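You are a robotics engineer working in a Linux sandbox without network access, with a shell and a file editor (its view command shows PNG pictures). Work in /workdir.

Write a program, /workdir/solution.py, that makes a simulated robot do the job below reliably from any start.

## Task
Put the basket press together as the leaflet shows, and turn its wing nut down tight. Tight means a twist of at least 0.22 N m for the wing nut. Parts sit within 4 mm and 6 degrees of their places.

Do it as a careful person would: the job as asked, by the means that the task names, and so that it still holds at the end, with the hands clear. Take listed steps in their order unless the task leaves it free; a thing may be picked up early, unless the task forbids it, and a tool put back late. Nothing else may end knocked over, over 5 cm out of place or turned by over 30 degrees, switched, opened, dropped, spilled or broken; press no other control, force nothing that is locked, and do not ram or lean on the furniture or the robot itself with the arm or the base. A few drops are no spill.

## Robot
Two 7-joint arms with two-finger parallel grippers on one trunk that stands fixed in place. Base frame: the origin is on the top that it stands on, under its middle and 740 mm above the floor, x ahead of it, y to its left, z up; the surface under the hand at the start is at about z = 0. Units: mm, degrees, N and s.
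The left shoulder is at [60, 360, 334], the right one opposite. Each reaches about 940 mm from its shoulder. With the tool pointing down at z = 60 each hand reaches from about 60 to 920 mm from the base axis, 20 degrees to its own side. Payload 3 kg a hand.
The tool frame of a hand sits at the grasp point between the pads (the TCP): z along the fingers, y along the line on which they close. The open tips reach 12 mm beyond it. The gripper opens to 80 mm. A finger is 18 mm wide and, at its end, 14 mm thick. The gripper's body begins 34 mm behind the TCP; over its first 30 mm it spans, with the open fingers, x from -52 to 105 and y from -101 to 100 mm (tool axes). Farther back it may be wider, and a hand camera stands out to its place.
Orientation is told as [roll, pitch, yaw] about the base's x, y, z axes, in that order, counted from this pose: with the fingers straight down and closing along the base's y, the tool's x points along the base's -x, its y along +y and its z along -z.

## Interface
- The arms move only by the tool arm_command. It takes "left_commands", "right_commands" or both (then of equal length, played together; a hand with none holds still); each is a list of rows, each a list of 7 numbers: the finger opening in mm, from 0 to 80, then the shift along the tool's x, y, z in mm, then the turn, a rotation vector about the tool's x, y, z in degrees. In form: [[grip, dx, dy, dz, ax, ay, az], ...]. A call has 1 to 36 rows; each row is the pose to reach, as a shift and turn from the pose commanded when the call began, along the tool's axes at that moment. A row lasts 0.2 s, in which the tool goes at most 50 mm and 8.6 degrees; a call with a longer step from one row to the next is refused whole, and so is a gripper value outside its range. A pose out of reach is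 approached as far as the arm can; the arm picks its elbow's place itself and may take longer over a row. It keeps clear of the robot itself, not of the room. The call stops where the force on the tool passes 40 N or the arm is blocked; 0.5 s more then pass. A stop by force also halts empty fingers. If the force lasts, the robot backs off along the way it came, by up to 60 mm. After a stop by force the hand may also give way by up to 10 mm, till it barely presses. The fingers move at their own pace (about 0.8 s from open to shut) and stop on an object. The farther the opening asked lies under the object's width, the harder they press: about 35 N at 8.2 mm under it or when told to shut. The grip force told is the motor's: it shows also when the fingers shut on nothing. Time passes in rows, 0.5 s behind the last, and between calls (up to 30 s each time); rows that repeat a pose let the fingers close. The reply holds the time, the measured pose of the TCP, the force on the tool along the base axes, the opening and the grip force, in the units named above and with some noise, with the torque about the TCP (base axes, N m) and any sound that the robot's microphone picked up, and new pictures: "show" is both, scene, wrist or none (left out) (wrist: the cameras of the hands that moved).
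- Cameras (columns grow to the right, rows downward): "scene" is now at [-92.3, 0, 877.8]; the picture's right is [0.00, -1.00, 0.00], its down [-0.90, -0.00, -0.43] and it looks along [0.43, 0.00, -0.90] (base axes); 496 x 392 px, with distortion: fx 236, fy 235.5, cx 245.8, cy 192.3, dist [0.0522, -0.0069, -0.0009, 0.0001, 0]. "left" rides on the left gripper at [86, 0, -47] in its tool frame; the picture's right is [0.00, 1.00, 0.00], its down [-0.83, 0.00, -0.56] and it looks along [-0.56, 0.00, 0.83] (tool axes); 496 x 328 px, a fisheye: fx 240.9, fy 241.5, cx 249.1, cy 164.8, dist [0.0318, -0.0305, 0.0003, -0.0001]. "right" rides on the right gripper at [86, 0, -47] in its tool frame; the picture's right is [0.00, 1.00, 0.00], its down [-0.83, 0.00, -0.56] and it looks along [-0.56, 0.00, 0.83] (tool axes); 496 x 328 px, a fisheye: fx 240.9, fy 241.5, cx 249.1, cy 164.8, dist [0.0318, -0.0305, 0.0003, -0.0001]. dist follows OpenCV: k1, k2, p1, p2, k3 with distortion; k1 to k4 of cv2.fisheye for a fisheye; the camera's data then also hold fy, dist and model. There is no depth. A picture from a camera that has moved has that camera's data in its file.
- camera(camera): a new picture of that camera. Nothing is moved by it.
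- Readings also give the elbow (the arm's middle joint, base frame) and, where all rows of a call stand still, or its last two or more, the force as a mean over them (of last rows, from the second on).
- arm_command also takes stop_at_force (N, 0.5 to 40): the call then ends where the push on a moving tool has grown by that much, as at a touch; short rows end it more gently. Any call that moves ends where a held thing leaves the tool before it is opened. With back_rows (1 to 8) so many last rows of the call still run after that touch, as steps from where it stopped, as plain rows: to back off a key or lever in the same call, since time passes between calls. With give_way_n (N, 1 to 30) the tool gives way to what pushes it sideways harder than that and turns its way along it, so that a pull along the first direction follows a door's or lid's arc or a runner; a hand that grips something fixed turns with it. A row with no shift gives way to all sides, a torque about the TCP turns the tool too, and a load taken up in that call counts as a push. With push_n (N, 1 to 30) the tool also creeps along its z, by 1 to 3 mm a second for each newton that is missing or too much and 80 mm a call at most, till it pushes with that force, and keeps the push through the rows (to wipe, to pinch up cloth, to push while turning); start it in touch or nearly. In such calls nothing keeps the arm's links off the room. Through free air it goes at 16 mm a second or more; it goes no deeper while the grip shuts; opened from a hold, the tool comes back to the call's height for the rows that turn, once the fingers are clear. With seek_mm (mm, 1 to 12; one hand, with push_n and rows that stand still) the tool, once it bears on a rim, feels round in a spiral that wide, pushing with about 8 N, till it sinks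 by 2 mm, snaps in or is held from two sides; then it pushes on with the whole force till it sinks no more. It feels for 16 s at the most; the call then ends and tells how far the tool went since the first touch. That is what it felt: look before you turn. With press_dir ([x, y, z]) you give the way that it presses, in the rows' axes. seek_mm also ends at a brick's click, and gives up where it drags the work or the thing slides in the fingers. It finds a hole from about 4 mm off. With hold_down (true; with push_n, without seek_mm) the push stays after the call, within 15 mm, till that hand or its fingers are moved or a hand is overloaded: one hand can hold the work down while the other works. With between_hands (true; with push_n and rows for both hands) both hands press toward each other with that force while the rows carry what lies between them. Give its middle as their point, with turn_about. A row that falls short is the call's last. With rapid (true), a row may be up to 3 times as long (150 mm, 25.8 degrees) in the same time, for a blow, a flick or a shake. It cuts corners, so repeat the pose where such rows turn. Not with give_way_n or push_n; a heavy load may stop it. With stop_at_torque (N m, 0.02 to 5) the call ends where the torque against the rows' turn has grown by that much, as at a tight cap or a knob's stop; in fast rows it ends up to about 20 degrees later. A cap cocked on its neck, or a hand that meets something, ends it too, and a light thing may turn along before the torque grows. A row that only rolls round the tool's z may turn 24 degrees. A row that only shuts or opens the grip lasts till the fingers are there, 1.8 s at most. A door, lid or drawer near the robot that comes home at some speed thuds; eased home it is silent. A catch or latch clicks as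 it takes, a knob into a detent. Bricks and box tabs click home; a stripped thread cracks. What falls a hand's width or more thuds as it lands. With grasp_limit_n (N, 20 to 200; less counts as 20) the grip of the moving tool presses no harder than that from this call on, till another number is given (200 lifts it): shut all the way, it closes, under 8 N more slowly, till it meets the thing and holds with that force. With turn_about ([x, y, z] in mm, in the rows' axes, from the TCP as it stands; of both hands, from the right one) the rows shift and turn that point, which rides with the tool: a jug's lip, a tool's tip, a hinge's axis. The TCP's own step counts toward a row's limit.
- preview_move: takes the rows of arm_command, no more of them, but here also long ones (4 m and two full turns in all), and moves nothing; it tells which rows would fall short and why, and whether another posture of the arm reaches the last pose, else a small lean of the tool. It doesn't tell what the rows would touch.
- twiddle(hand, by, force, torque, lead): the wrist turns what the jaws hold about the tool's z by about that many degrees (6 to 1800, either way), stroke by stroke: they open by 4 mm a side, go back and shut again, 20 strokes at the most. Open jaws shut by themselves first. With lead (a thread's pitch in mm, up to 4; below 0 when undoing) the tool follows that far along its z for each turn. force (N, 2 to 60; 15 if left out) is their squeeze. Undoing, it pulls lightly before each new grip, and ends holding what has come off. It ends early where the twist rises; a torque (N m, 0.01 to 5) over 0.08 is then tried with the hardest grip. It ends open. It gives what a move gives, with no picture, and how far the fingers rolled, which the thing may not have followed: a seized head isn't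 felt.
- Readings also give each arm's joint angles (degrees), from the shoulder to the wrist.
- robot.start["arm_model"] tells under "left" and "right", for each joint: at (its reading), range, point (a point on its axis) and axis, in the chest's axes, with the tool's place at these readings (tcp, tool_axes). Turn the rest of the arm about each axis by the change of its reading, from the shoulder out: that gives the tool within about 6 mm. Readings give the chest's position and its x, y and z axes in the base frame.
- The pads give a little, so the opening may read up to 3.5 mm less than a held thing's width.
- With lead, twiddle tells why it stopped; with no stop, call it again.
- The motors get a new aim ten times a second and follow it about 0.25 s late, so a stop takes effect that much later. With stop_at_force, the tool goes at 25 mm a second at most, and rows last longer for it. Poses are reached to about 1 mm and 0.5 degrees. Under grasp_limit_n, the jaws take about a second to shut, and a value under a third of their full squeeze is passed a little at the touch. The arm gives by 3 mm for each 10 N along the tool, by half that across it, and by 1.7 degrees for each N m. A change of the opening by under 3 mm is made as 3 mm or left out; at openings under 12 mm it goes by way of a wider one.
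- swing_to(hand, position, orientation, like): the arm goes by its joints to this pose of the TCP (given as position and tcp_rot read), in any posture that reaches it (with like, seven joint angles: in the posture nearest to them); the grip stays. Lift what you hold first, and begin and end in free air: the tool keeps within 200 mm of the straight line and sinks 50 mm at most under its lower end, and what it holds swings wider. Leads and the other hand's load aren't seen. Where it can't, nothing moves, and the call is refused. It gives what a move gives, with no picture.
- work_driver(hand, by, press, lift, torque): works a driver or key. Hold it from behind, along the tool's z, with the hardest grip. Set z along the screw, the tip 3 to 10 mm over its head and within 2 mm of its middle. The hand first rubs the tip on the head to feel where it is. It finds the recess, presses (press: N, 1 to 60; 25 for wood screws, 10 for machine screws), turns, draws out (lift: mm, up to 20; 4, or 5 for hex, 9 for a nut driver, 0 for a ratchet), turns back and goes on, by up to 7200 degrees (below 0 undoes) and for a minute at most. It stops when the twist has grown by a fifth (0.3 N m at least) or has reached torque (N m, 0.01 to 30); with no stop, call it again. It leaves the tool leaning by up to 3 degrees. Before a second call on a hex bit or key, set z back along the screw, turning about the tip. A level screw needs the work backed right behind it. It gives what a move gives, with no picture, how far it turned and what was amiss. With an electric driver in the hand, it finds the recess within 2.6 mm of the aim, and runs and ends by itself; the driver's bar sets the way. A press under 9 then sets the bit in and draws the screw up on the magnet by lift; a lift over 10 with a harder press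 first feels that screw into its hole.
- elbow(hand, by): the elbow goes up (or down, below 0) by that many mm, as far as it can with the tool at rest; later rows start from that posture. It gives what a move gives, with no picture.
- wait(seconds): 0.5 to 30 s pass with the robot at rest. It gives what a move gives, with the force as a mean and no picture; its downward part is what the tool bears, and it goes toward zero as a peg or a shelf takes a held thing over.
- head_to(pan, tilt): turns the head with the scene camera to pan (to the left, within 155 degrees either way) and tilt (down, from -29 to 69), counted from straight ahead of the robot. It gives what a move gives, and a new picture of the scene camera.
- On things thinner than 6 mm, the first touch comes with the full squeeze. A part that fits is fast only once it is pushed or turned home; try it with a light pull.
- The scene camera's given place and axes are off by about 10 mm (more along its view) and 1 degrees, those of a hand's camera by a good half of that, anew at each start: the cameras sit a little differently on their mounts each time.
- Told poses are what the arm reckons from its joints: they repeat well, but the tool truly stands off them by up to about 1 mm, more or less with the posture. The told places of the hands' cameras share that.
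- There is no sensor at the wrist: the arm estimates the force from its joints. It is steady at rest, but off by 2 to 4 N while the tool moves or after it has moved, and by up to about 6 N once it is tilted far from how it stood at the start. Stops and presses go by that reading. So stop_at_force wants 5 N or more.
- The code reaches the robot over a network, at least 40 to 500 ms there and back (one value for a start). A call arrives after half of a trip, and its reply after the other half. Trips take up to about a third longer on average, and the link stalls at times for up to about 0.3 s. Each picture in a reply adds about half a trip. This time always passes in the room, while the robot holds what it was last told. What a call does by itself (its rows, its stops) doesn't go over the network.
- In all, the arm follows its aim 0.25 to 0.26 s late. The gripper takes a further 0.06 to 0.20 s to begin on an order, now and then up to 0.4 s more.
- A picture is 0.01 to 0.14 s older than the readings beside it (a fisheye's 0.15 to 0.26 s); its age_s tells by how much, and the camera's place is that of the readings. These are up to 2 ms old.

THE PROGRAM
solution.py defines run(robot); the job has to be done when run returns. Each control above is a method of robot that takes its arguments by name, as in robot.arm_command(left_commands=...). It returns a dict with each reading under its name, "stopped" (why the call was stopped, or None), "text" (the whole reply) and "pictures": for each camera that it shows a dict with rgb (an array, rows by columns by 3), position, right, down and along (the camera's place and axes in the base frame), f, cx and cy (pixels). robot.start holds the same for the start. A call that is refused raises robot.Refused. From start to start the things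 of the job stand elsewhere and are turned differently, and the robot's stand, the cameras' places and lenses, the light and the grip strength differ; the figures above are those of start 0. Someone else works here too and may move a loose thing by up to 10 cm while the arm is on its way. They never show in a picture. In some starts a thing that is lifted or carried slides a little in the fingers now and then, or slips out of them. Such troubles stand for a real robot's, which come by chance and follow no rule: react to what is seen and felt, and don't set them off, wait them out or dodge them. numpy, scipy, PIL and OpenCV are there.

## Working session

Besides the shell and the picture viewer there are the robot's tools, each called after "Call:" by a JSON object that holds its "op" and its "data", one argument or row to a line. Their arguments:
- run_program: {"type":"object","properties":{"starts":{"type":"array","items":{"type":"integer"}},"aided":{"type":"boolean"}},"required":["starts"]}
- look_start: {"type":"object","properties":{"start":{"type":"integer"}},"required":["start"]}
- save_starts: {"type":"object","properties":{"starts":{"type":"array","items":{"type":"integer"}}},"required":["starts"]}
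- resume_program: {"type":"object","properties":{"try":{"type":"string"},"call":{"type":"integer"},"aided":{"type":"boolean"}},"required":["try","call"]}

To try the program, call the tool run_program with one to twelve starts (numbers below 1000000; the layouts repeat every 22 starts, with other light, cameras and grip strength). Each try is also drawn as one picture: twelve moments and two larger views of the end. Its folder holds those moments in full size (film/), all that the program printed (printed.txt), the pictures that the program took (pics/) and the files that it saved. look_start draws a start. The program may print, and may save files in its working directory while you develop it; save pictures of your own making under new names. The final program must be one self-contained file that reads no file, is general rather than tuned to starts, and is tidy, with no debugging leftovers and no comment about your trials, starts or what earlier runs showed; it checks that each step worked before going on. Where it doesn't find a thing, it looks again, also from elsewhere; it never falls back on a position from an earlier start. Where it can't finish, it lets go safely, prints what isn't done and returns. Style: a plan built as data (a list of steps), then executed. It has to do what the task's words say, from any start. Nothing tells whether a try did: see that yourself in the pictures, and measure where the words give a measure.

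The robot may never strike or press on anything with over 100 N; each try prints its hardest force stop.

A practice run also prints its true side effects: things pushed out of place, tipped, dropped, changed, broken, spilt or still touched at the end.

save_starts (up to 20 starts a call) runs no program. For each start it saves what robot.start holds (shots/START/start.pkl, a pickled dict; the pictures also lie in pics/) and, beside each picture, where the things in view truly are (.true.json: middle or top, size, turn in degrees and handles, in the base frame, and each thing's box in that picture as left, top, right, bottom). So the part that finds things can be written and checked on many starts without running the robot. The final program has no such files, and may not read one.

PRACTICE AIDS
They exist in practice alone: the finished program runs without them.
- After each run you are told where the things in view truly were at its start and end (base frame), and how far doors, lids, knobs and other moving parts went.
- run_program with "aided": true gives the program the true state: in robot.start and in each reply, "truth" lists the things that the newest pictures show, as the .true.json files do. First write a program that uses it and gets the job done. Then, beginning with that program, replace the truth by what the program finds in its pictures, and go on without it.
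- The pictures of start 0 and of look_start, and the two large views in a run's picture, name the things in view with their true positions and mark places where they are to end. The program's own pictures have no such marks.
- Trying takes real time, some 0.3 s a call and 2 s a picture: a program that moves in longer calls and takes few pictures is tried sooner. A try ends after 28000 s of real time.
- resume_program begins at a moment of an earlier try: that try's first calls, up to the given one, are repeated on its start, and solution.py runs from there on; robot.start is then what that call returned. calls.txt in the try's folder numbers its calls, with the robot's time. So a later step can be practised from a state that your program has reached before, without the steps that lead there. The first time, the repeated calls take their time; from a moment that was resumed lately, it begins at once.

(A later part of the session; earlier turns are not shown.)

```bash
cd /workdir; cat src/50_finding.py src/35_parts.py src/10_shapes.py
```

```text
# ---------------------------------------------------------------- finding things

HALVES = {"right": (90, 630, -630, 0), "left": (90, 630, 0, 630)}
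LOOKOUTS = {"right": [(230, -200), (440, -200), (440, -360), (440, -520), (230, -520), (230, -360)],
            "left": [(270, 170), (440, 170), (440, 380), (270, 380)]}
SEEN, SURE = 0.25, 0.4


def around(point, reach):
    return point[0] - reach, point[0] + reach, point[1] - reach, point[1] + reach


def hand_for(point):
    return "left" if point[1] > 0 else "right"


def surest(what, found):
    """The pose of the likeliest of some sightings, if that is likely enough."""
    if not found or found[0][1] < SEEN:
        raise Trouble(f"the {what} is not seen")
    return found[0][0]


class Scout(Cell):
    """Finds out where the things are, and keeps that up to date."""

    def __init__(self, robot):
        super().__init__(robot)
        self.fitted, self.last_seen = {}, {}
        self.setbacks = 0

    @property
    def press(self):
        return self.things["press"].pose

    def set_press(self, pose):
        self.things["press"] = Thing(PRESS, pose)
        for name, seat in self.fitted.items():
            self.things[name] = Thing(part_of(name).shape, pose @ seat)

    def set_fitted(self, name, seat):
        self.fitted[name] = seat
        self.set_press(self.press)

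    def free_seats(self, name):
        return [seat for seat in part_of(name).seats
                if all(norm((seat - taken)[:3, 3]) > 5 for taken in self.fitted.values())]

    def set_part(self, name, pose):
        """Notes where a loose part is seen: upright if it nearly is, and not sunk into what it lies on."""
        shape = part_of(name).shape
        pose = max((pose @ twin for twin in part_of(name).twins), key=lambda twin: twin[2, 2] > -0.5)
        if shape.radius * norm(pose[:3, 2] - (0, 0, 1)) < 1.8:
            pose = shift(z=pose[2, 3]) @ level(pose)
        points = placed(pose, shape.surface)
        boards = [thing for thing in self.others() if thing.shape in (BOARD, RACK)]
        sunk = -min(0, points[:, 2].min(), distance_to(boards, points).min())
        self.things[name] = Thing(shape, shift(z=min(sunk, 5)) @ pose)
        self.last_seen[name] = pose[:2, 3]

    def elsewhere(self, point):
        """The point itself at a step's first attempt, else one beside it."""
        return point + np.r_[self.random.uniform(-40, 40, 2), 0] * min(self.setbacks, 1)

    def find_press(self):
        """Finds the press and the leaflet from high up, and roughly how the cameras sit on the hands."""
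        self.things["unseen"] = Thing(KEEP_OUT, shift(x=420))
        views = []
        for hand, y in (("left", 40), ("right", -40)):
            new = self.views_of(hand, self.elsewhere((300, y, 0)), 430, 1, lean=0)
            self.go(hand, viewpoint(self.elsewhere((560, y, 100)), 420, 0, 36))
            new.append(self.look(hand))
            self.mount[hand] = mount_from_fingers(CAMERA_MOUNT, new)
            views += new
        for name, shape, rests, area in (
                ("press", PRESS, spun(10, whole=180), (120, 480, -270, 180)),
                ("leaflet", LEAFLET, [turn(z=a) for a in range(-8, 9, 2)], (480, 750, -240, 210))):
            found = sightings(shape, rests, (4, 4, 1, 0.1, 0.1, 2), area, views, count=4)
            self.things[name] = Thing(shape, surest(name, found))
        del self.things["unseen"]

    def measure_press(self, hand, count=2):
        """Looks at the press from several sides; if it has been moved, looks for it. Returns the views."""
        for _ in range(2):
            views = self.views_of(hand, self.press[:3, 3] + (0, 0, 60), 260 if self.fitted else 220, count)
            load = [(shape, view.tool @ pose) for shape, pose in self.held.values() for view in views]
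            pose, score = track(PRESS, level(self.press), (3, 3, 1, 0.1, 0.1, 2), views, self.others("press") + load)
            if score > SURE:
                self.set_press(pose)
                return views
            views = self.views_of(hand, self.press[:3, 3], 430, 2, lean=10)
            rests = [frame(axes=self.press[:3, :3]) @ turn(z=angle) for angle in range(-90, 90, 10)]
            found = sightings(PRESS, rests, (4, 4, 1, 0.1, 0.1, 2), around(self.press[:2, 3], 135), views, count=4)
            self.set_press(surest("press", found))
        raise Trouble("the press is not seen clearly")

    def calibrate(self, hand):
        """Finds from views of the press how exactly a camera sits on its hand."""
        views = self.measure_press(hand, 4)
        self.mount[hand] = fit_mount(self.mount[hand], views, self.press)
        self.set_press(surest("press", [track(PRESS, self.press, (1, 1, 1, 0.1, 0.1, 1), views, rounds=0)]))

    def look_over(self, hand):
        """Views of one side of the table, and the pose of the board there."""
        views = [self.views_of(hand, self.elsewhere((x, y, 20)), 280, 1, lean=0)[0] for x, y in LOOKOUTS[hand]]
        board = surest("board", sightings(BOARD, [turn(z=a) for a in range(-12, 13, 3)], (4, 4, 0.3, 0.05, 0.05, 2),
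                                          HALVES[hand], views, count=4))
        self.things["beyond the " + hand] = Thing(KEEP_OUT, board @ turn(z=90 * np.sign(board[1, 3])) @ shift(400, 0, -150))
        return views, level(board)

    def find_staves(self):
        views, rack = self.look_over("left")
        rest = frame((0, 0, 52.5), rack[:3, :3]) @ ACROSS
        found = sightings(STAVE, [rest], (3, 3, 1, 0.5, 0.5, 0.5), around(rack[:2, 3], 135), views, count=20)
        poses = [pose for pose, score in found[:len(STAVES)] if score > SEEN]
        poses.sort(key=lambda pose: norm((pose - self.press)[:2, 3]))
        self.things.update({name: Thing(STAVE, pose) for name, pose in zip(STAVES, poses)}, rack=Thing(RACK, rack))

    def find_fittings(self):
        views, board = self.look_over("right")
        for name, shape, least in (("glass", GLASS, 0.45), ("holder", HOLDER, 0.53)):
            found = sightings(shape, [UPRIGHT], (2, 2, 2, 0.1, 0.1, 0.1), (90, 630, -810, -270), views)
            self.things.update({f"{name} {k}": Thing(shape, pose) for k, (pose, score) in enumerate(found)
                                if score > least})
        for name in FITTINGS:
            part = PARTS[name]
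            found = sightings(part.shape, resting(part.shape, part.lies, [5]), part.play, HALVES["right"], views,
                              self.others(), count=12, crowd=4)
            self.things.update({name: Thing(part.shape, pose) for pose, score in found[:1] if score > SEEN})
        self.things["board"] = Thing(BOARD, board)

    def inspect(self, name, guess):
        """Looks closely at where a part is thought to be. Tells whether it is there."""
        part = part_of(name)
        self.things[name] = Thing(part.shape, guess)
        try:
            views = self.views_of(hand_for(guess[:3, 3]), guess[:3, 3], 135 + part.shape.radius,
                                  3 if self.setbacks else 2)
        finally:
            del self.things[name]
        rests = resting(part.shape, part.lies, [placed(guess, part.shape.surface)[:, 2].min().clip(2)])
        found = sightings(part.shape, rests, part.play, around(guess[:2, 3], 15), views, self.others(), 6, 6, [guess])
        if found and found[0][1] > SURE:
            self.set_part(name, found[0][0])
        return name in self.things

    def locate(self, name):
        """Finds a loose part: where it was last, else round there, else farther and farther off."""
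        part = part_of(name)
        if name in self.things:
            self.last_seen[name] = self.things[name].pose[:2, 3]
            if self.inspect(name, self.things[name].pose):
                return
        last = self.last_seen.get(name, np.array((350, 250 if part.shape is STAVE else -250)))
        places = [(spot, 135, (3, 14)) for spot in [last, *grid([200, 380, 560], np.arange(-540, 541, 180), [0])[:, :2]]]
        places.append((self.press[:2, 3], 90, (20, 32, 45, 117, 135)))
        seats = [self.press @ seat for seat in self.free_seats(name)]
        for spot, reach, heights in sorted(places, key=lambda place: norm(place[0] - last)):
            with suppress(NoWay):
                views = self.views_of(hand_for(spot), (*spot, 20), 300, 3, lean=15)
                found = sightings(part.shape, resting(part.shape, part.lies, heights), part.play, around(spot, reach),
                                  views, self.others(), 16, 4, [seat for seat in seats if norm(seat[:2, 3] - spot) < 90])
                if any(self.inspect(name, pose) for pose, score in found[:2] if score > SEEN):
                    return
        raise Trouble(f"the {name} is nowhere to be seen")
# ---------------------------------------------------------------- the parts, and how they can be held

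# twins: the turns after which a part looks the same. lies: the ways in which it lies on a flat top.
# play: how far its pose may differ from these. seats: its places on the press.
# entry: how far it slides from its guide's mouth to its seat. push: the finger opening to push it home with.
# grips: those with which it can be fitted. pinches: further grips, with which it can only be moved.
Part = namedtuple("Part", "shape twins lies play seats entry push grips pinches")
# pose: the tool's, seen from the part. opening: that of the fingers as they come down on the part.
Grip = namedtuple("Grip", "pose width opening cost")


def spun(step, pose=np.eye(4), whole=360):
    return [turn(z=angle) @ pose for angle in range(0, whole, step)]


def flipped(twins):
    return twins + [turn(y=180) @ twin for twin in twins]


def resting(shape, turns, heights=(0,)):
    """The poses of a shape, turned in these ways, whose lowest point is at one of the heights."""
    return [shift(z=height - placed(pose, shape.surface)[:, 2].min()) @ pose for pose in turns for height in heights]


def grips(at, width, leans=range(-165, 181, 15), backs=(0, 2), cost=0.0):
    """Grips that close along the y axis of a pose, with the tool drawn back from there by each of some lengths.

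    The tool leans about that axis, with its camera upward if the lean is above 0.
    """
    return [Grip(at @ turn(y=lean) @ shift(z=back) @ FINGERS_DOWN, width, min(80, width + (10 if k else 16)), cost + k)
            for k, back in enumerate(backs) for lean in leans]


def askew(at, width, backs, cost):
    """Grips of every lean, also turned a little from the way that fits: the part turns as the fingers close."""
    return [grip for angle in (0, -12, 12)
            for grip in grips(at @ turn(z=angle), width, range(-170, 181, 10), backs, cost + abs(angle) / 8)]


UPRIGHT, ACROSS = np.eye(4), turn(z=90)
PARTS = {
    "plate": Part(
        PLATE, twins=spun(15), lies=flipped([UPRIGHT]) + spun(45, turn(y=20)), play=(3, 3, 4, 7, 7, 0.1),
        seats=[shift(z=FLOOR_Z + 15)], entry=SPINDLE_TOP - FLOOR_Z, push=18,
        grips=grips(shift(z=15.5), 32, [45]) + grips(shift(z=13), 32, [0], cost=1),
        pinches=grips(shift(z=15.5), 32, [-20, 20, 35]) + grips(shift(z=-4), 72, backs=(0, 4))),
    "block": Part(
        BLOCK, twins=flipped(spun(15)), lies=[UPRIGHT] + spun(15, turn(y=90), 180), play=(3, 3, 3, 5, 5, 0.1),
        seats=[shift(z=FLOOR_Z + 65)], entry=SPINDLE_TOP - FLOOR_Z - 30, push=18,
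        grips=grips(shift(z=28), 38, [0], (0, 6)) + grips(shift(z=15), 38, [45, -45, 60, 75, 90], (0, 4), cost=1),
        pinches=grips(shift(z=10), 38, [105, 120, 135], [3]) + grips(turn(x=90), 70, [0], (3, 12))),
    "stave": Part(
        STAVE, twins=flipped(spun(180)), play=(3, 3, 3, 7, 7, 10),
        lies=([way for lie in (UPRIGHT, turn(x=90), turn(y=90)) for way in spun(12, lie, 180)]
              + [way for lean in (25, 55, 77) for way in spun(15, turn(x=lean))]),
        seats=[slot @ shift(z=FLOOR_Z + 42.5) for slot in SLOTS], entry=RING_Z - FLOOR_Z, push=0,
        grips=(grips(shift(z=42), 9, [0], [0]) + grips(shift(z=42.5), 9, [25, -25], [0], cost=2)
               + grips(shift(z=41), 9, [45], [0], cost=5)),
        pinches=(grips(shift(z=30) @ ACROSS, 28, range(-20, 91, 10), (9.5, 12))
                 + grips(shift(z=30), 9, range(-20, 91, 10), (10, 16)) + grips(ACROSS, 28, [60, 90, 120, 135], (9.5, 12)))),
    "hoop": Part(
        HOOP, twins=spun(15), lies=[UPRIGHT] + spun(45, turn(y=18)), play=(3, 3, 4, 5, 5, 0.1),
        seats=[shift(z=FLOOR_Z + 81)], entry=11, push=80,
        grips=grips(shift(y=51, z=10.5), 16, [0]) + grips(shift(y=-51, z=10.5), 16, [0]),
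        pinches=grips(shift(y=51, z=11), 16, [20, 40]) + grips(shift(y=-51, z=11), 16, [20, 40])),
    "collar": Part(
        COLLAR, twins=flipped(spun(15)), lies=[UPRIGHT] + spun(45, turn(y=28)), play=(2, 2, 4, 10, 10, 0.1),
        seats=[shift(z=FLOOR_Z + 105)], entry=SPINDLE_TOP - FLOOR_Z - 100, push=18,
        grips=grips(shift(z=8.5), 32, [0], (0, 2, 3.5)) + grips(shift(z=11), 32, [25, 45], cost=2),
        pinches=grips(UPRIGHT, 32, range(-75, 91, 15), (8, 12))),
    "nut": Part(
        NUT, twins=spun(180), lies=flipped(spun(15, whole=180)) + spun(15, turn(x=90)), play=(3, 3, 4, 12, 12, 8),
        seats=spun(15, shift(z=SPINDLE_TOP + 7.5), 180), entry=6, push=None,
        grips=(grips(shift(z=2), 24, [0], (0, 4, 8)) + grips(shift(z=-1), 24, [-45, -25, 25, 45, 60], (4, 8), cost=1)
               + grips(shift(z=5) @ ACROSS, 58, [-25, 0, 25, 45, 55], (4, 8), cost=2.5)),
        pinches=(askew(shift(z=-1), 24, (5, 9), cost=0) + askew(shift(z=5) @ ACROSS, 58, (4, 7, 10), cost=1)
                 + askew(shift(23, 0, 6), 8, (5, 9), cost=2) + askew(shift(23, 0, 3.5) @ turn(x=90), 21, (6, 10), cost=3))),
}
NUT_TIGHT_Z = FLOOR_Z + 123.5
STAVES = [f"stave {k + 1}" for k in range(len(SLOTS))]
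FITTINGS = ["plate", "collar", "nut", "hoop", "block"]


def part_of(name):
    return PARTS[name.split()[0]]
# ---------------------------------------------------------------- shapes

def circle(radius, z):
    """Edge samples of a circle about the z axis: rows of a point and its tangent."""
    a = np.linspace(0, 2 * np.pi, int(np.clip(1.6 * radius, 14, 56)), endpoint=False)
    return np.c_[radius * np.cos(a), radius * np.sin(a), np.full_like(a, z), -np.sin(a), np.cos(a), 0 * a]


def line(start, end, count=None):
    start, way = np.asarray(start, float), np.subtract(end, start, dtype=float)
    count = count or int(np.clip(norm(way) / 6, 4, 20))
    return np.c_[start + np.outer((np.arange(count) + 1) / (count + 1), way), np.tile(unit(way), (count, 1))]


def loop(corners):
    return np.vstack([line(a, b) for a, b in zip(corners, np.roll(corners, -1, axis=0))])


def rectangle(x, y, z, pose=np.eye(4)):
    return loop(placed(pose, [(-x, -y, z), (x, -y, z), (x, y, z), (-x, y, z)]))


def spread_out(points, count):
    """Some of the points, from the first on, each as far as can be from those before it."""
    chosen = points[:1]
    while len(chosen) < min(count, len(points)):
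        chosen = np.vstack([chosen, points[norm(points[:, None] - chosen).min(1).argmax()]])
    return chosen


class Tube:
    """A cylinder about the z axis, with a bore if its inner radius is above zero."""

    def __init__(self, inner, outer, low, high):
        self.inner, self.outer, self.low, self.high = inner, outer, low, high
        self.edges = np.vstack([circle(r, z) for r in (inner, outer) if r for z in (low, high)])

    def distance(self, points):
        r = np.hypot(points[..., 0], points[..., 1])
        across = np.maximum(r - self.outer, self.inner - r) if self.inner else r - self.outer
        along = np.maximum(points[..., 2] - self.high, self.low - points[..., 2])
        return np.where((across > 0) & (along > 0), np.hypot(across, along), np.maximum(across, along))

    def contour(self, eye):
        """The two lines along which a look from the eye grazes the wall."""
        far = math.hypot(eye[0], eye[1])
        if far <= self.outer:
            return []
        middle, half = math.atan2(eye[1], eye[0]), math.acos(self.outer / far)
        feet = [(self.outer * math.cos(a), self.outer * math.sin(a)) for a in (middle - half, middle + half)]
        return [line((*foot, self.low), (*foot, self.high)) for foot in feet]


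class Prism:
    """A convex polygon in the x-z plane, drawn out along y."""

    def __init__(self, polygon, y_from, y_to):
        ends = [np.array([(x, y, z) for x, z in polygon], float) for y in (y_from, y_to)]
        self.edges = np.vstack([loop(ends[0]), loop(ends[1])] + [line(a, b) for a, b in zip(*ends)])
        sides = unit(np.cross(np.roll(ends[0], -1, axis=0) - ends[0], (0, 1, 0)))
        sides *= np.sign(((ends[0] - ends[0].mean(0)) * sides).sum(1))[:, None]
        self.normals = np.vstack([sides, (0, -1, 0), (0, 1, 0)])
        self.offsets = np.r_[(sides * ends[0]).sum(1), -y_from, y_to]

    def distance(self, points):
        heights = self.normals @ points.reshape(-1, 3).T - self.offsets[:, None]
        return heights.max(0).reshape(points.shape[:-1])

    def contour(self, eye):
        return []


def box(x_from, x_to, y_from, y_to, low, high):
    return Prism([(x_from, low), (x_to, low), (x_to, high), (x_from, high)], y_from, y_to)


class Shape:
    """Solids, with the edges and the tint (ranges of hue and saturation) that they show in a picture."""

    def __init__(self, solids, edges=None, tint=None):
        self.solids, self.tint = solids, tint
        self.surface = np.vstack([solid.edges[:, :3] for solid in solids])
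        self.edges = np.vstack(edges or [solid.edges for solid in solids])
        self.radius = norm(self.surface).max() + 2
        points = np.random.default_rng(0).uniform(self.surface.min(0), self.surface.max(0), (1500, 3))
        self.core = spread_out(points[self.distance(points) < -1.2], 40)

    def distance(self, points):
        return np.minimum.reduce([solid.distance(points) for solid in self.solids])

    def outline(self, eye):
        return np.vstack([self.edges] + [edge for solid in self.solids for edge in solid.contour(eye)])


def distance_to(things, points, limit=60.0):
    """How far each point is from the nearest of some (shape, pose) pairs, up to a limit."""
    flat = points.reshape(-1, 3)
    nearest = np.full(len(flat), limit)
    for shape, pose in things:
        way = flat - pose[:3, 3]
        near = np.einsum("ij,ij->i", way, way) < (shape.radius + limit) ** 2
        if near.any():
            nearest[near] = np.minimum(nearest[near], shape.distance(way[near] @ pose[:3, :3]))
    return nearest.reshape(points.shape[:-1])


# The press has its origin on the table under the spindle; every loose part has it in its middle.
FLOOR_Z, RING_Z, SPINDLE_TOP, SLOT_RADIUS, PITCH = 30.0, 45.5, 154.0, 47.0, 1.5
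SLOTS = [turn(z=45 * k) @ shift(y=SLOT_RADIUS) for k in range(8)]
PRESS = Shape(
    [box(-94.5, 94.5, -84.5, 84.5, 0, 18), Tube(71.6, 76.8, 18, 43.5), Tube(38.3, 58.1, 18, 43.4),
     Tube(0, 4.8, FLOOR_Z, SPINDLE_TOP)],
    [rectangle(94.5, 84.5, 18), circle(71.6, 43.5), circle(76.8, 43.5), circle(38.3, RING_Z), circle(58.1, RING_Z),
     circle(3.4, SPINDLE_TOP)] + [rectangle(14.7, 5.1, 43.4, slot) for slot in SLOTS])
PLATE = Shape([Tube(0, 36, -15, -1.5), Tube(0, 16, -1.5, 15)],
              [circle(*pair) for pair in ((5.7, -15), (36, -15), (36, -1.5), (16, -1.5), (16, 15), (5.7, 15))],
              (32, 51, 0.42, 1.3))
BLOCK = Shape([Tube(0, 18.8, -35, 35)], [circle(r, z) for r in (8.7, 18.7) for z in (-35, 35)], (44, 72, 0.28, 0.95))
COLLAR = Shape([Tube(5.5, 16, -5, 5)], [circle(r, z) for r in (7.5, 16) for z in (-5, 5)], (64, 95, 0.55, 2))
HOOP = Shape([Tube(43, 59, 4, 7), Tube(55, 59, -7, 4)], [circle(43, 7), circle(59, 7), circle(59, -7)], (-180, 180, -1, 0.38))
STAVE = Shape([box(-14, 14, -4.5, 4.5, -40.7, 40.7), box(-12.7, 12.7, -3.3, 3.3, -42.5, 42.5)],
              [rectangle(12.7, 3.3, z) for z in (-42.5, 42.5)] + [box(-14, 14, -4.5, 4.5, -40.7, 40.7).edges],
              (42, 60, 0.6, 1.6))
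WING = [(11, -9.5), (29, -4.5), (29, 13), (20.5, 13.5), (11, 6)]
NUT = Shape([Tube(5.3, 12, -13.5, 6.5), Prism(WING, -4, 4), Prism([(-x, z) for x, z in WING], -4, 4)],
            tint=(-10, 28, 0.3, 2.5))
BOARD = Shape([box(-145, 145, -120, 120, 0, 10)])
RACK = Shape(BOARD.solids + [box(x - 2.7, x + 2.7, -110, 110, 10, 24) for x in (-38, -22, 82, 98)], [BOARD.edges])
LEAFLET = Shape([Prism([(-96, 0), (96, 0), (45, 265)], -210, 210)],
                [loop([(-96, -210, 0), (-96, 210, 0), (45, 210, 265), (45, -210, 265)])], (-180, 180, -1, 0.33))
KEEP_OUT = Shape([box(0, 900, -900, 900, 0, 280)])
GLASS = Shape([Tube(25.5, 28, 88, 92), Tube(0, 23, 10, 60)], [circle(25.5, 92), circle(28, 92)])
HOLDER = Shape([Tube(26.5, 29.5, 10, 48)], [circle(26.5, 48), circle(29.5, 48)])
```

```bash
cd /workdir; cat src/30_vision.py
```

```text
# ---------------------------------------------------------------- seeing

SIGHT_STEPS = np.r_[1, 2, 3.5, np.arange(5, 60, 2.5), np.arange(60, 200, 5.0)]
WOOD_RATIOS = np.float32([0.25, 0.38])  # log(red / green) and log(green / blue)


def sample(image, pixels, method=cv2.INTER_LINEAR):
    """The image's values at a two-dimensional array of pixel positions."""
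    return cv2.remap(image, pixels.astype(np.float32), None, method)


def all_round(support, pixels):
    """The mean support of an outline's samples, in which its weakest quarter counts most."""
    way = pixels - pixels.mean(0)
    quarters = np.array_split(np.argsort(np.arctan2(way[:, 1], way[:, 0])), min(4, len(way)))
    return 0.6 * support.mean(0) + 0.4 * np.min([support[quarter].mean(0) for quarter in quarters], axis=0)


class View:
    """A picture from a hand's fisheye camera, with the poses of that camera (eye) and of the tool."""

    def __init__(self, picture, tool, mount, opening):
        self.lens, self.rgb, self.opening = picture, picture["rgb"], opening
        self.tool, self.eye, self.own = tool, tool @ mount, [(fingers(opening), tool)]
        self.smooth = cv2.GaussianBlur(self.rgb.astype(np.float32), (0, 0), 0.7)
        rows, columns = np.indices(self.rgb.shape[:2])
        self.valid = np.hypot(columns - picture["cx"], rows - picture["cy"]) < 1.08 * picture["f"]
        self.valid[:3] = self.valid[-3:] = self.valid[:, :3] = self.valid[:, -3:] = False
        # Edge strength (0 to 1) and twice the edge's direction, as a vector for each pixel.
        level = np.log(self.smooth + 25)
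        gx, gy = (cv2.Scharr(level, cv2.CV_32F, *order) / 32 for order in ((1, 0), (0, 1)))
        field = np.dstack([(gx * gx - gy * gy).sum(2), 2 * (gx * gy).sum(2)])
        self.field = field * (self.valid / ((gx * gx + gy * gy).sum(2) + 0.04 ** 2))[..., None]
        # Hue and saturation, freed of the camera's colour cast by way of the wood that fills most of any picture.
        ratios = -np.diff(np.log(self.smooth + 8), axis=2)
        wood = self.valid & (norm(ratios - WOOD_RATIOS) < 0.2)
        ratios += WOOD_RATIOS - np.median(np.vstack([ratios[wood], WOOD_RATIOS]), axis=0)
        self.hue, self.saturation = np.degrees(np.arctan2(ratios[..., 1], ratios[..., 0])), norm(ratios)

    def tinted(self, tint):
        """1 where the picture has this tint, 0 elsewhere."""
        low, high, pale, deep = tint or (-999, 999, -9, 9)
        inside = np.minimum(np.minimum(self.hue - low, high - self.hue) / 4,
                            np.minimum(self.saturation - pale, deep - self.saturation) / 0.1)
        return (0.5 + inside).clip(0, 1) * self.valid

    def project(self, points, eye=None):
        eye = self.eye if eye is None else eye
        local = (points - eye[:3, 3]) @ eye[:3, :3]
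        off_axis, k = np.hypot(local[..., 0], local[..., 1]) + 1e-9, self.lens["dist"]
        t = np.arctan2(off_axis, local[..., 2]).clip(max=1.5)
        bend = np.polyval([k[3], k[2], k[1], k[0], 1], t * t)
        scale = (t * bend / off_axis)[..., None] * (self.lens["f"], self.lens["fy"])
        return local[..., :2] * scale + (self.lens["cx"], self.lens["cy"])

    def shows(self, points):
        u, v = np.rint(self.project(points)).astype(int).T
        return self.valid[v.clip(0, self.valid.shape[0] - 1), u.clip(0, self.valid.shape[1] - 1)]

    def hidden(self, points, things):
        way = self.eye[:3, 3] - points
        steps = np.minimum(SIGHT_STEPS, norm(way)[:, None])
        sight = points[:, None] + unit(way)[:, None] * steps[..., None]
        return distance_to(things, sight, 1.0).min(1) < -0.15

    def in_sight(self, points, others=()):
        return self.shows(points) & ~self.hidden(points, list(others) + self.own)

    def edges_of(self, shape, pose, others=()):
        """The shape's edge samples that this view shows, and how many it would show with nothing in the way."""
        edges = shape.outline(placed(inverse(pose), [self.eye[:3, 3]])[0])
        edges = edges[~self.hidden(placed(pose, edges[:, :3]), [(shape, pose)])]
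        edges = edges[np.unique(self.project(placed(pose, edges[:, :3])) // 2, axis=0, return_index=True)[1]]
        return edges[self.in_sight(placed(pose, edges[:, :3]), others)], len(edges)

    def draw(self, edges, poses):
        """Where edge samples fall in the picture, and their normals there."""
        pixels = self.project(placed(poses, edges[:, :3]))
        along = unit(self.project(placed(poses, edges[:, :3] + 0.2 * edges[:, 3:])) - pixels)
        return pixels, along[..., ::-1] * (-1, 1)

    def support(self, edges, poses, blur=0.0):
        """For each pose, how well the picture shows an edge of the right direction at each sample."""
        pixels, normals = self.draw(edges, poses)
        seen = sample(cv2.GaussianBlur(self.field, (0, 0), blur) if blur else self.field, pixels)
        nx, ny = normals[..., 0], normals[..., 1]
        return seen[..., 0] * (nx * nx - ny * ny) + seen[..., 1] * 2 * nx * ny

    def match(self, edges, pose, reach):
        """Pairs edge samples with the picture's edges: the points, the edges' pixels, normals and weights."""
        pixels, normals = self.draw(edges, pose)
        offsets = np.arange(-reach - 1, reach + 1.01, 0.25)
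        across = sample(self.smooth, pixels[:, None] + normals[:, None] * offsets[:, None], cv2.INTER_CUBIC)
        slope = norm(across[:, 4:] - across[:, :-4]) / (across.mean((1, 2)) + 25)[:, None]
        before, here, after, offsets = slope[:, :-2], slope[:, 1:-1], slope[:, 2:], offsets[3:-3]
        strength = here ** 2 / (here ** 2 + 0.06 ** 2) * ((here >= before) & (here > after))
        best = np.arange(len(edges)), (strength * np.sqrt(here) * np.exp(-(offsets / reach) ** 2)).argmax(1)
        fine = (after - before)[best] / (2 * (2 * here - before - after)[best] + 1e-6)
        found = pixels + normals * (offsets[best[1]] + 0.25 * fine.clip(-1, 1))[:, None]
        return edges[:, :3], found, normals, strength[best]

    def misfit(self, match, pose, eye=None):
        points, found, normals, _ = match
        return ((self.project(placed(pose, points), eye) - found) * normals).sum(1)


def least_misfit(misfit, weights, values, spread, tolerance):
    """Robust Gauss-Newton steps on values that are expected within spread of zero."""
    for _ in range(3):
        errors = misfit(values)
        slopes = np.stack([misfit(values + 0.01 * step) - errors for step in np.eye(len(values))], axis=1) / 0.01
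        weighted = slopes.T * (weights / (1 + (errors / tolerance) ** 2))
        values = values - np.linalg.solve(weighted @ slopes + np.diag(spread ** -2.0),
                                          weighted @ errors + values / spread ** 2)
    return values


def edges_in(shape, pose, views, others):
    """The views that show the shape with the edges that they show, and the count to measure support by."""
    seen = [(view, *view.edges_of(shape, pose, others)) for view in views]
    count = max(sum(len(edges) for _, edges, _ in seen), 0.4 * max(whole for _, _, whole in seen))
    return [(view, edges) for view, edges, _ in seen if len(edges)], count


def tint_share(shape, poses, views, others):
    """For each of some poses near the first, the share of the shape that has its tint in the views."""
    total, count = np.zeros(len(poses)), 1e-9
    for view in views:
        core = shape.core[view.in_sight(placed(poses[0], shape.core), others)]
        if len(core):
            total += sample(view.tinted(shape.tint), view.project(placed(poses, core))).sum(1)
            count += len(core)
    return total / count


def likeness(shape, pose, views, others=()):
    """Near 1 where the views show the shape at this pose, near 0 where they don't."""
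    seen, count = edges_in(shape, pose, views, others)
    support = sum(len(edges) * all_round(view.support(edges, pose[None])[0], view.draw(edges, pose)[0])
                  for view, edges in seen) / count
    return float(support * min(1, tint_share(shape, pose[None], views, others)[0] / 0.6))


def track(shape, guess, spread, views, others=(), rounds=4, pivot=None):
    """The shape's pose and likeness, within about spread (shift and turn, in a pivot's or its own axes) of a guess."""
    spread, six, random = np.asarray(spread, float), np.zeros(6), np.random.default_rng(0)
    pivot = guess if pivot is None else pivot
    offset = inverse(pivot) @ guess

    def pose_at(values):
        return pivot @ step_of(values) @ offset
    for k in range(rounds):
        trials = six + np.r_[np.zeros((1, 6)), random.normal(size=(400, 6))] * spread * 0.6 ** k
        poses = pose_at(trials)
        seen, count = edges_in(shape, poses[0], views, others)
        support = sum(view.support(edges, poses, 2.0 * 0.6 ** k).sum(1) for view, edges in seen) / count
        support += 0.5 * tint_share(shape, poses, views, others)
        six = trials[np.argmax(support - 0.001 * ((trials / spread) ** 2).sum(1))]
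    seen, _ = edges_in(shape, pose_at(six), views, others)
    for reach in (3, 2, 1.5) if seen else ():
        matches = [(view, view.match(edges, pose_at(six), reach)) for view, edges in seen]
        six = least_misfit(lambda values: np.concatenate([v.misfit(match, pose_at(values)) for v, match in matches]),
                           np.concatenate([match[3] for _, match in matches]), six, spread, reach / 3)
    return pose_at(six), likeness(shape, pose_at(six), views, others)


def follow(shape, guess, spread, views, others=(), pivot=None):
    """As track, for a thing that has most likely stayed put: a shift, and then a turn, must match clearly better."""
    best = track(shape, guess, np.minimum(spread, 0.5), views, others, 0, pivot)
    for share in ((1, 1, 1, 0.1, 0.1, 0.1), 1):
        pose, score = track(shape, guess, np.multiply(spread, share), views, others, 4, pivot)
        if score > best[1] + 0.1:
            best = pose, score
    return best


class Chart:
    """A view's edge field as a camera at the same place would have it when looking straight down."""

    SIZE, FOCUS = 900, 250.0

    def __init__(self, view, shape):
        self.view, self.shape, self.eye = view, shape, view.eye[:3, 3]
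        slopes = (np.indices((self.SIZE, self.SIZE)) - self.SIZE / 2) / self.FOCUS
        pixels = view.project(self.eye + 300 * np.dstack([slopes[0], slopes[1], -np.ones_like(slopes[0])]))
        field = sample(cv2.GaussianBlur(view.field, (0, 0), 1.0), pixels).view(np.complex64)[..., 0]
        normal = np.sqrt(field)
        gx, gy = ((step[..., 0] * normal.real + step[..., 1] * normal.imag) for step in np.gradient(pixels, axis=(0, 1)))
        self.field = ((gx + 1j * gy) ** 2 / (gx * gx + gy * gy + 1e-12) * abs(field)).astype(np.complex64)
        self.field[[0, -1]] = self.field[:, [0, -1]] = 0
        self.tinted = sample(view.tinted(shape.tint), pixels)

    def values(self, image, points, xs, ys):
        """The image's values at each point (given from the eye), for each shift of a grid."""
        i, j = (np.rint((points[:, [k]] + places) * self.FOCUS / -points[:, 2:] + self.SIZE / 2)
                .astype(int).clip(0, self.SIZE - 1) for k, places in enumerate((xs, ys)))
        return image[i[:, :, None], j[:, None, :]]

    def support(self, rest, xs, ys):
        """The support for the shape in a resting pose at each place of a small grid, and this view's weight."""
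        rest, xs, ys = shift(xs.mean(), ys.mean()) @ rest, xs - xs.mean(), ys - ys.mean()
        edges, whole = self.view.edges_of(self.shape, rest)
        if len(edges) < 0.3 * whole:
            return 0.0, 0.0
        weight, edges = len(edges) / whole, edges[::1 + len(edges) // 70]
        points, tangents = placed(rest, edges[:, :3]) - self.eye, edges[:, 3:] @ rest[:3, :3].T
        along = unit(tangents[:, :2] - points[:, :2] * (tangents[:, 2:] / points[:, 2:]))
        facing = (-(along[:, 0] - 1j * along[:, 1]) ** 2).astype(np.complex64)
        # Less the mean direction, so that wood grain supports nothing.
        support = ((facing - facing.mean())[:, None, None] * self.values(self.field, points, xs, ys)).real
        support = all_round(support, points[:, :2] / points[:, 2:])
        tint = self.values(self.tinted, placed(rest, self.shape.core) - self.eye, xs, ys).mean(0)
        return (support + 0.3) * tint - 0.3, weight


def overlaps(shape, pose, others):
    core = placed(pose, shape.core)
    return (distance_to(others, core, 5.0) < -0.5).mean() > 0.1 or placed(pose, shape.surface)[:, 2].min() < -6


def best_views(views, point, count=4):
    """The views that show a point from nearest."""
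    showing = [view for view in views if view.shows(np.array([point]))[0]]
    return sorted(showing or views, key=lambda view: norm(view.eye[:3, 3] - point))[:count]


def search(shape, rests, area, views, others, count, crowd, pitch=3.0):
    """The likeliest poses of a shape that lies in one of the resting poses in the area; crowd at most on one spot."""
    def strips(start, end):
        return np.array_split(np.arange(start, end, pitch), math.ceil((end - start - 1) / (30 * pitch)))
    charts, found = {view: Chart(view, shape) for view in views}, []
    for xs in strips(*area[:2]):
        for ys in strips(*area[2:]):
            near = best_views(views, (xs.mean(), ys.mean(), 20))
            for rest in rests:
                votes = [charts[view].support(rest, xs, ys) for view in near]
                weight = sum(w for _, w in votes)
                if weight:
                    score = sum(support * w for support, w in votes) / (weight + 0.5)
                    peaks = (score == cv2.dilate(score, np.ones((9, 9)))) & (score > max(-0.12, score.max() - 0.15))
                    found += [(score[i, j], shift(xs[i], ys[j]) @ rest) for i, j in np.argwhere(peaks)]
    best = []
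    for _, pose in sorted(found, key=lambda item: -item[0]):
        if sum(norm(pose[:3, 3] - other[:3, 3]) < 25 for other in best) < crowd and not overlaps(shape, pose, others):
            best.append(pose)
        if len(best) == count:
            break
    return best


def sightings(shape, rests, play, area, views, others=(), count=6, crowd=2, guesses=()):
    """Where the shape may be in the area, as pairs of a pose and its likeness, the likeliest first."""
    guesses = [*guesses, *search(shape, rests, area, views, others, count, crowd)]
    tracked = [track(shape, guess, play, best_views(views, guess[:3, 3]), others) for guess in guesses]
    found = []
    for pose, score in sorted(tracked, key=lambda pair: -pair[1]):
        if not overlaps(shape, pose, [*others, *((shape, other) for other, _ in found)]):
            found.append((pose, score))
    return found


def fit_mount(mount, views, press=None):
    """The camera's true pose on its hand, from the fingers and, if given, the press in its views."""
    spread = np.array([5, 5, 5, 0.6, 0.6, 0.6, 5, 5, 3, 0.1, 0.1, 3])
    values = np.zeros(12)
    for reach in (5, 4, 3, 2, 1.5):
        matches = []
        for view in views:
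            view.eye = view.tool @ mount @ step_of(values[:6])
            matches.append((view, view.match(view.own[0][0].edges, view.tool, reach), view.tool))
            if press is not None:
                pose = press @ step_of(values[6:])
                matches.append((view, view.match(view.edges_of(PRESS, pose)[0][::2], pose, reach), None))

        def misfit(trial):
            camera = mount @ step_of(trial[:6])
            return np.concatenate([view.misfit(match, press @ step_of(trial[6:]) if pose is None else pose,
                                               view.tool @ camera) for view, match, pose in matches])
        values = least_misfit(misfit, np.concatenate([m[3] for _, m, _ in matches]), values, spread, reach / 3)
    mount = mount @ step_of(values[:6])
    for view in views:
        view.eye = view.tool @ mount
    return mount


def mount_from_fingers(mount, views):
    """The camera's pose on its hand, searched for by where the pads stand in its views."""
    for view in views:
        view.eye = view.tool @ mount
    steps = np.arange(-18, 18.1, 1.2)
    shifts = step_of(np.c_[grid(steps, steps, steps), np.zeros((len(steps) ** 3, 3))])
    support = sum(view.support(view.own[0][0].edges, view.tool @ shifts, 1.0).sum(1) for view in views)
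    return fit_mount(inverse(shifts[support.argmax()]) @ mount, views)
```

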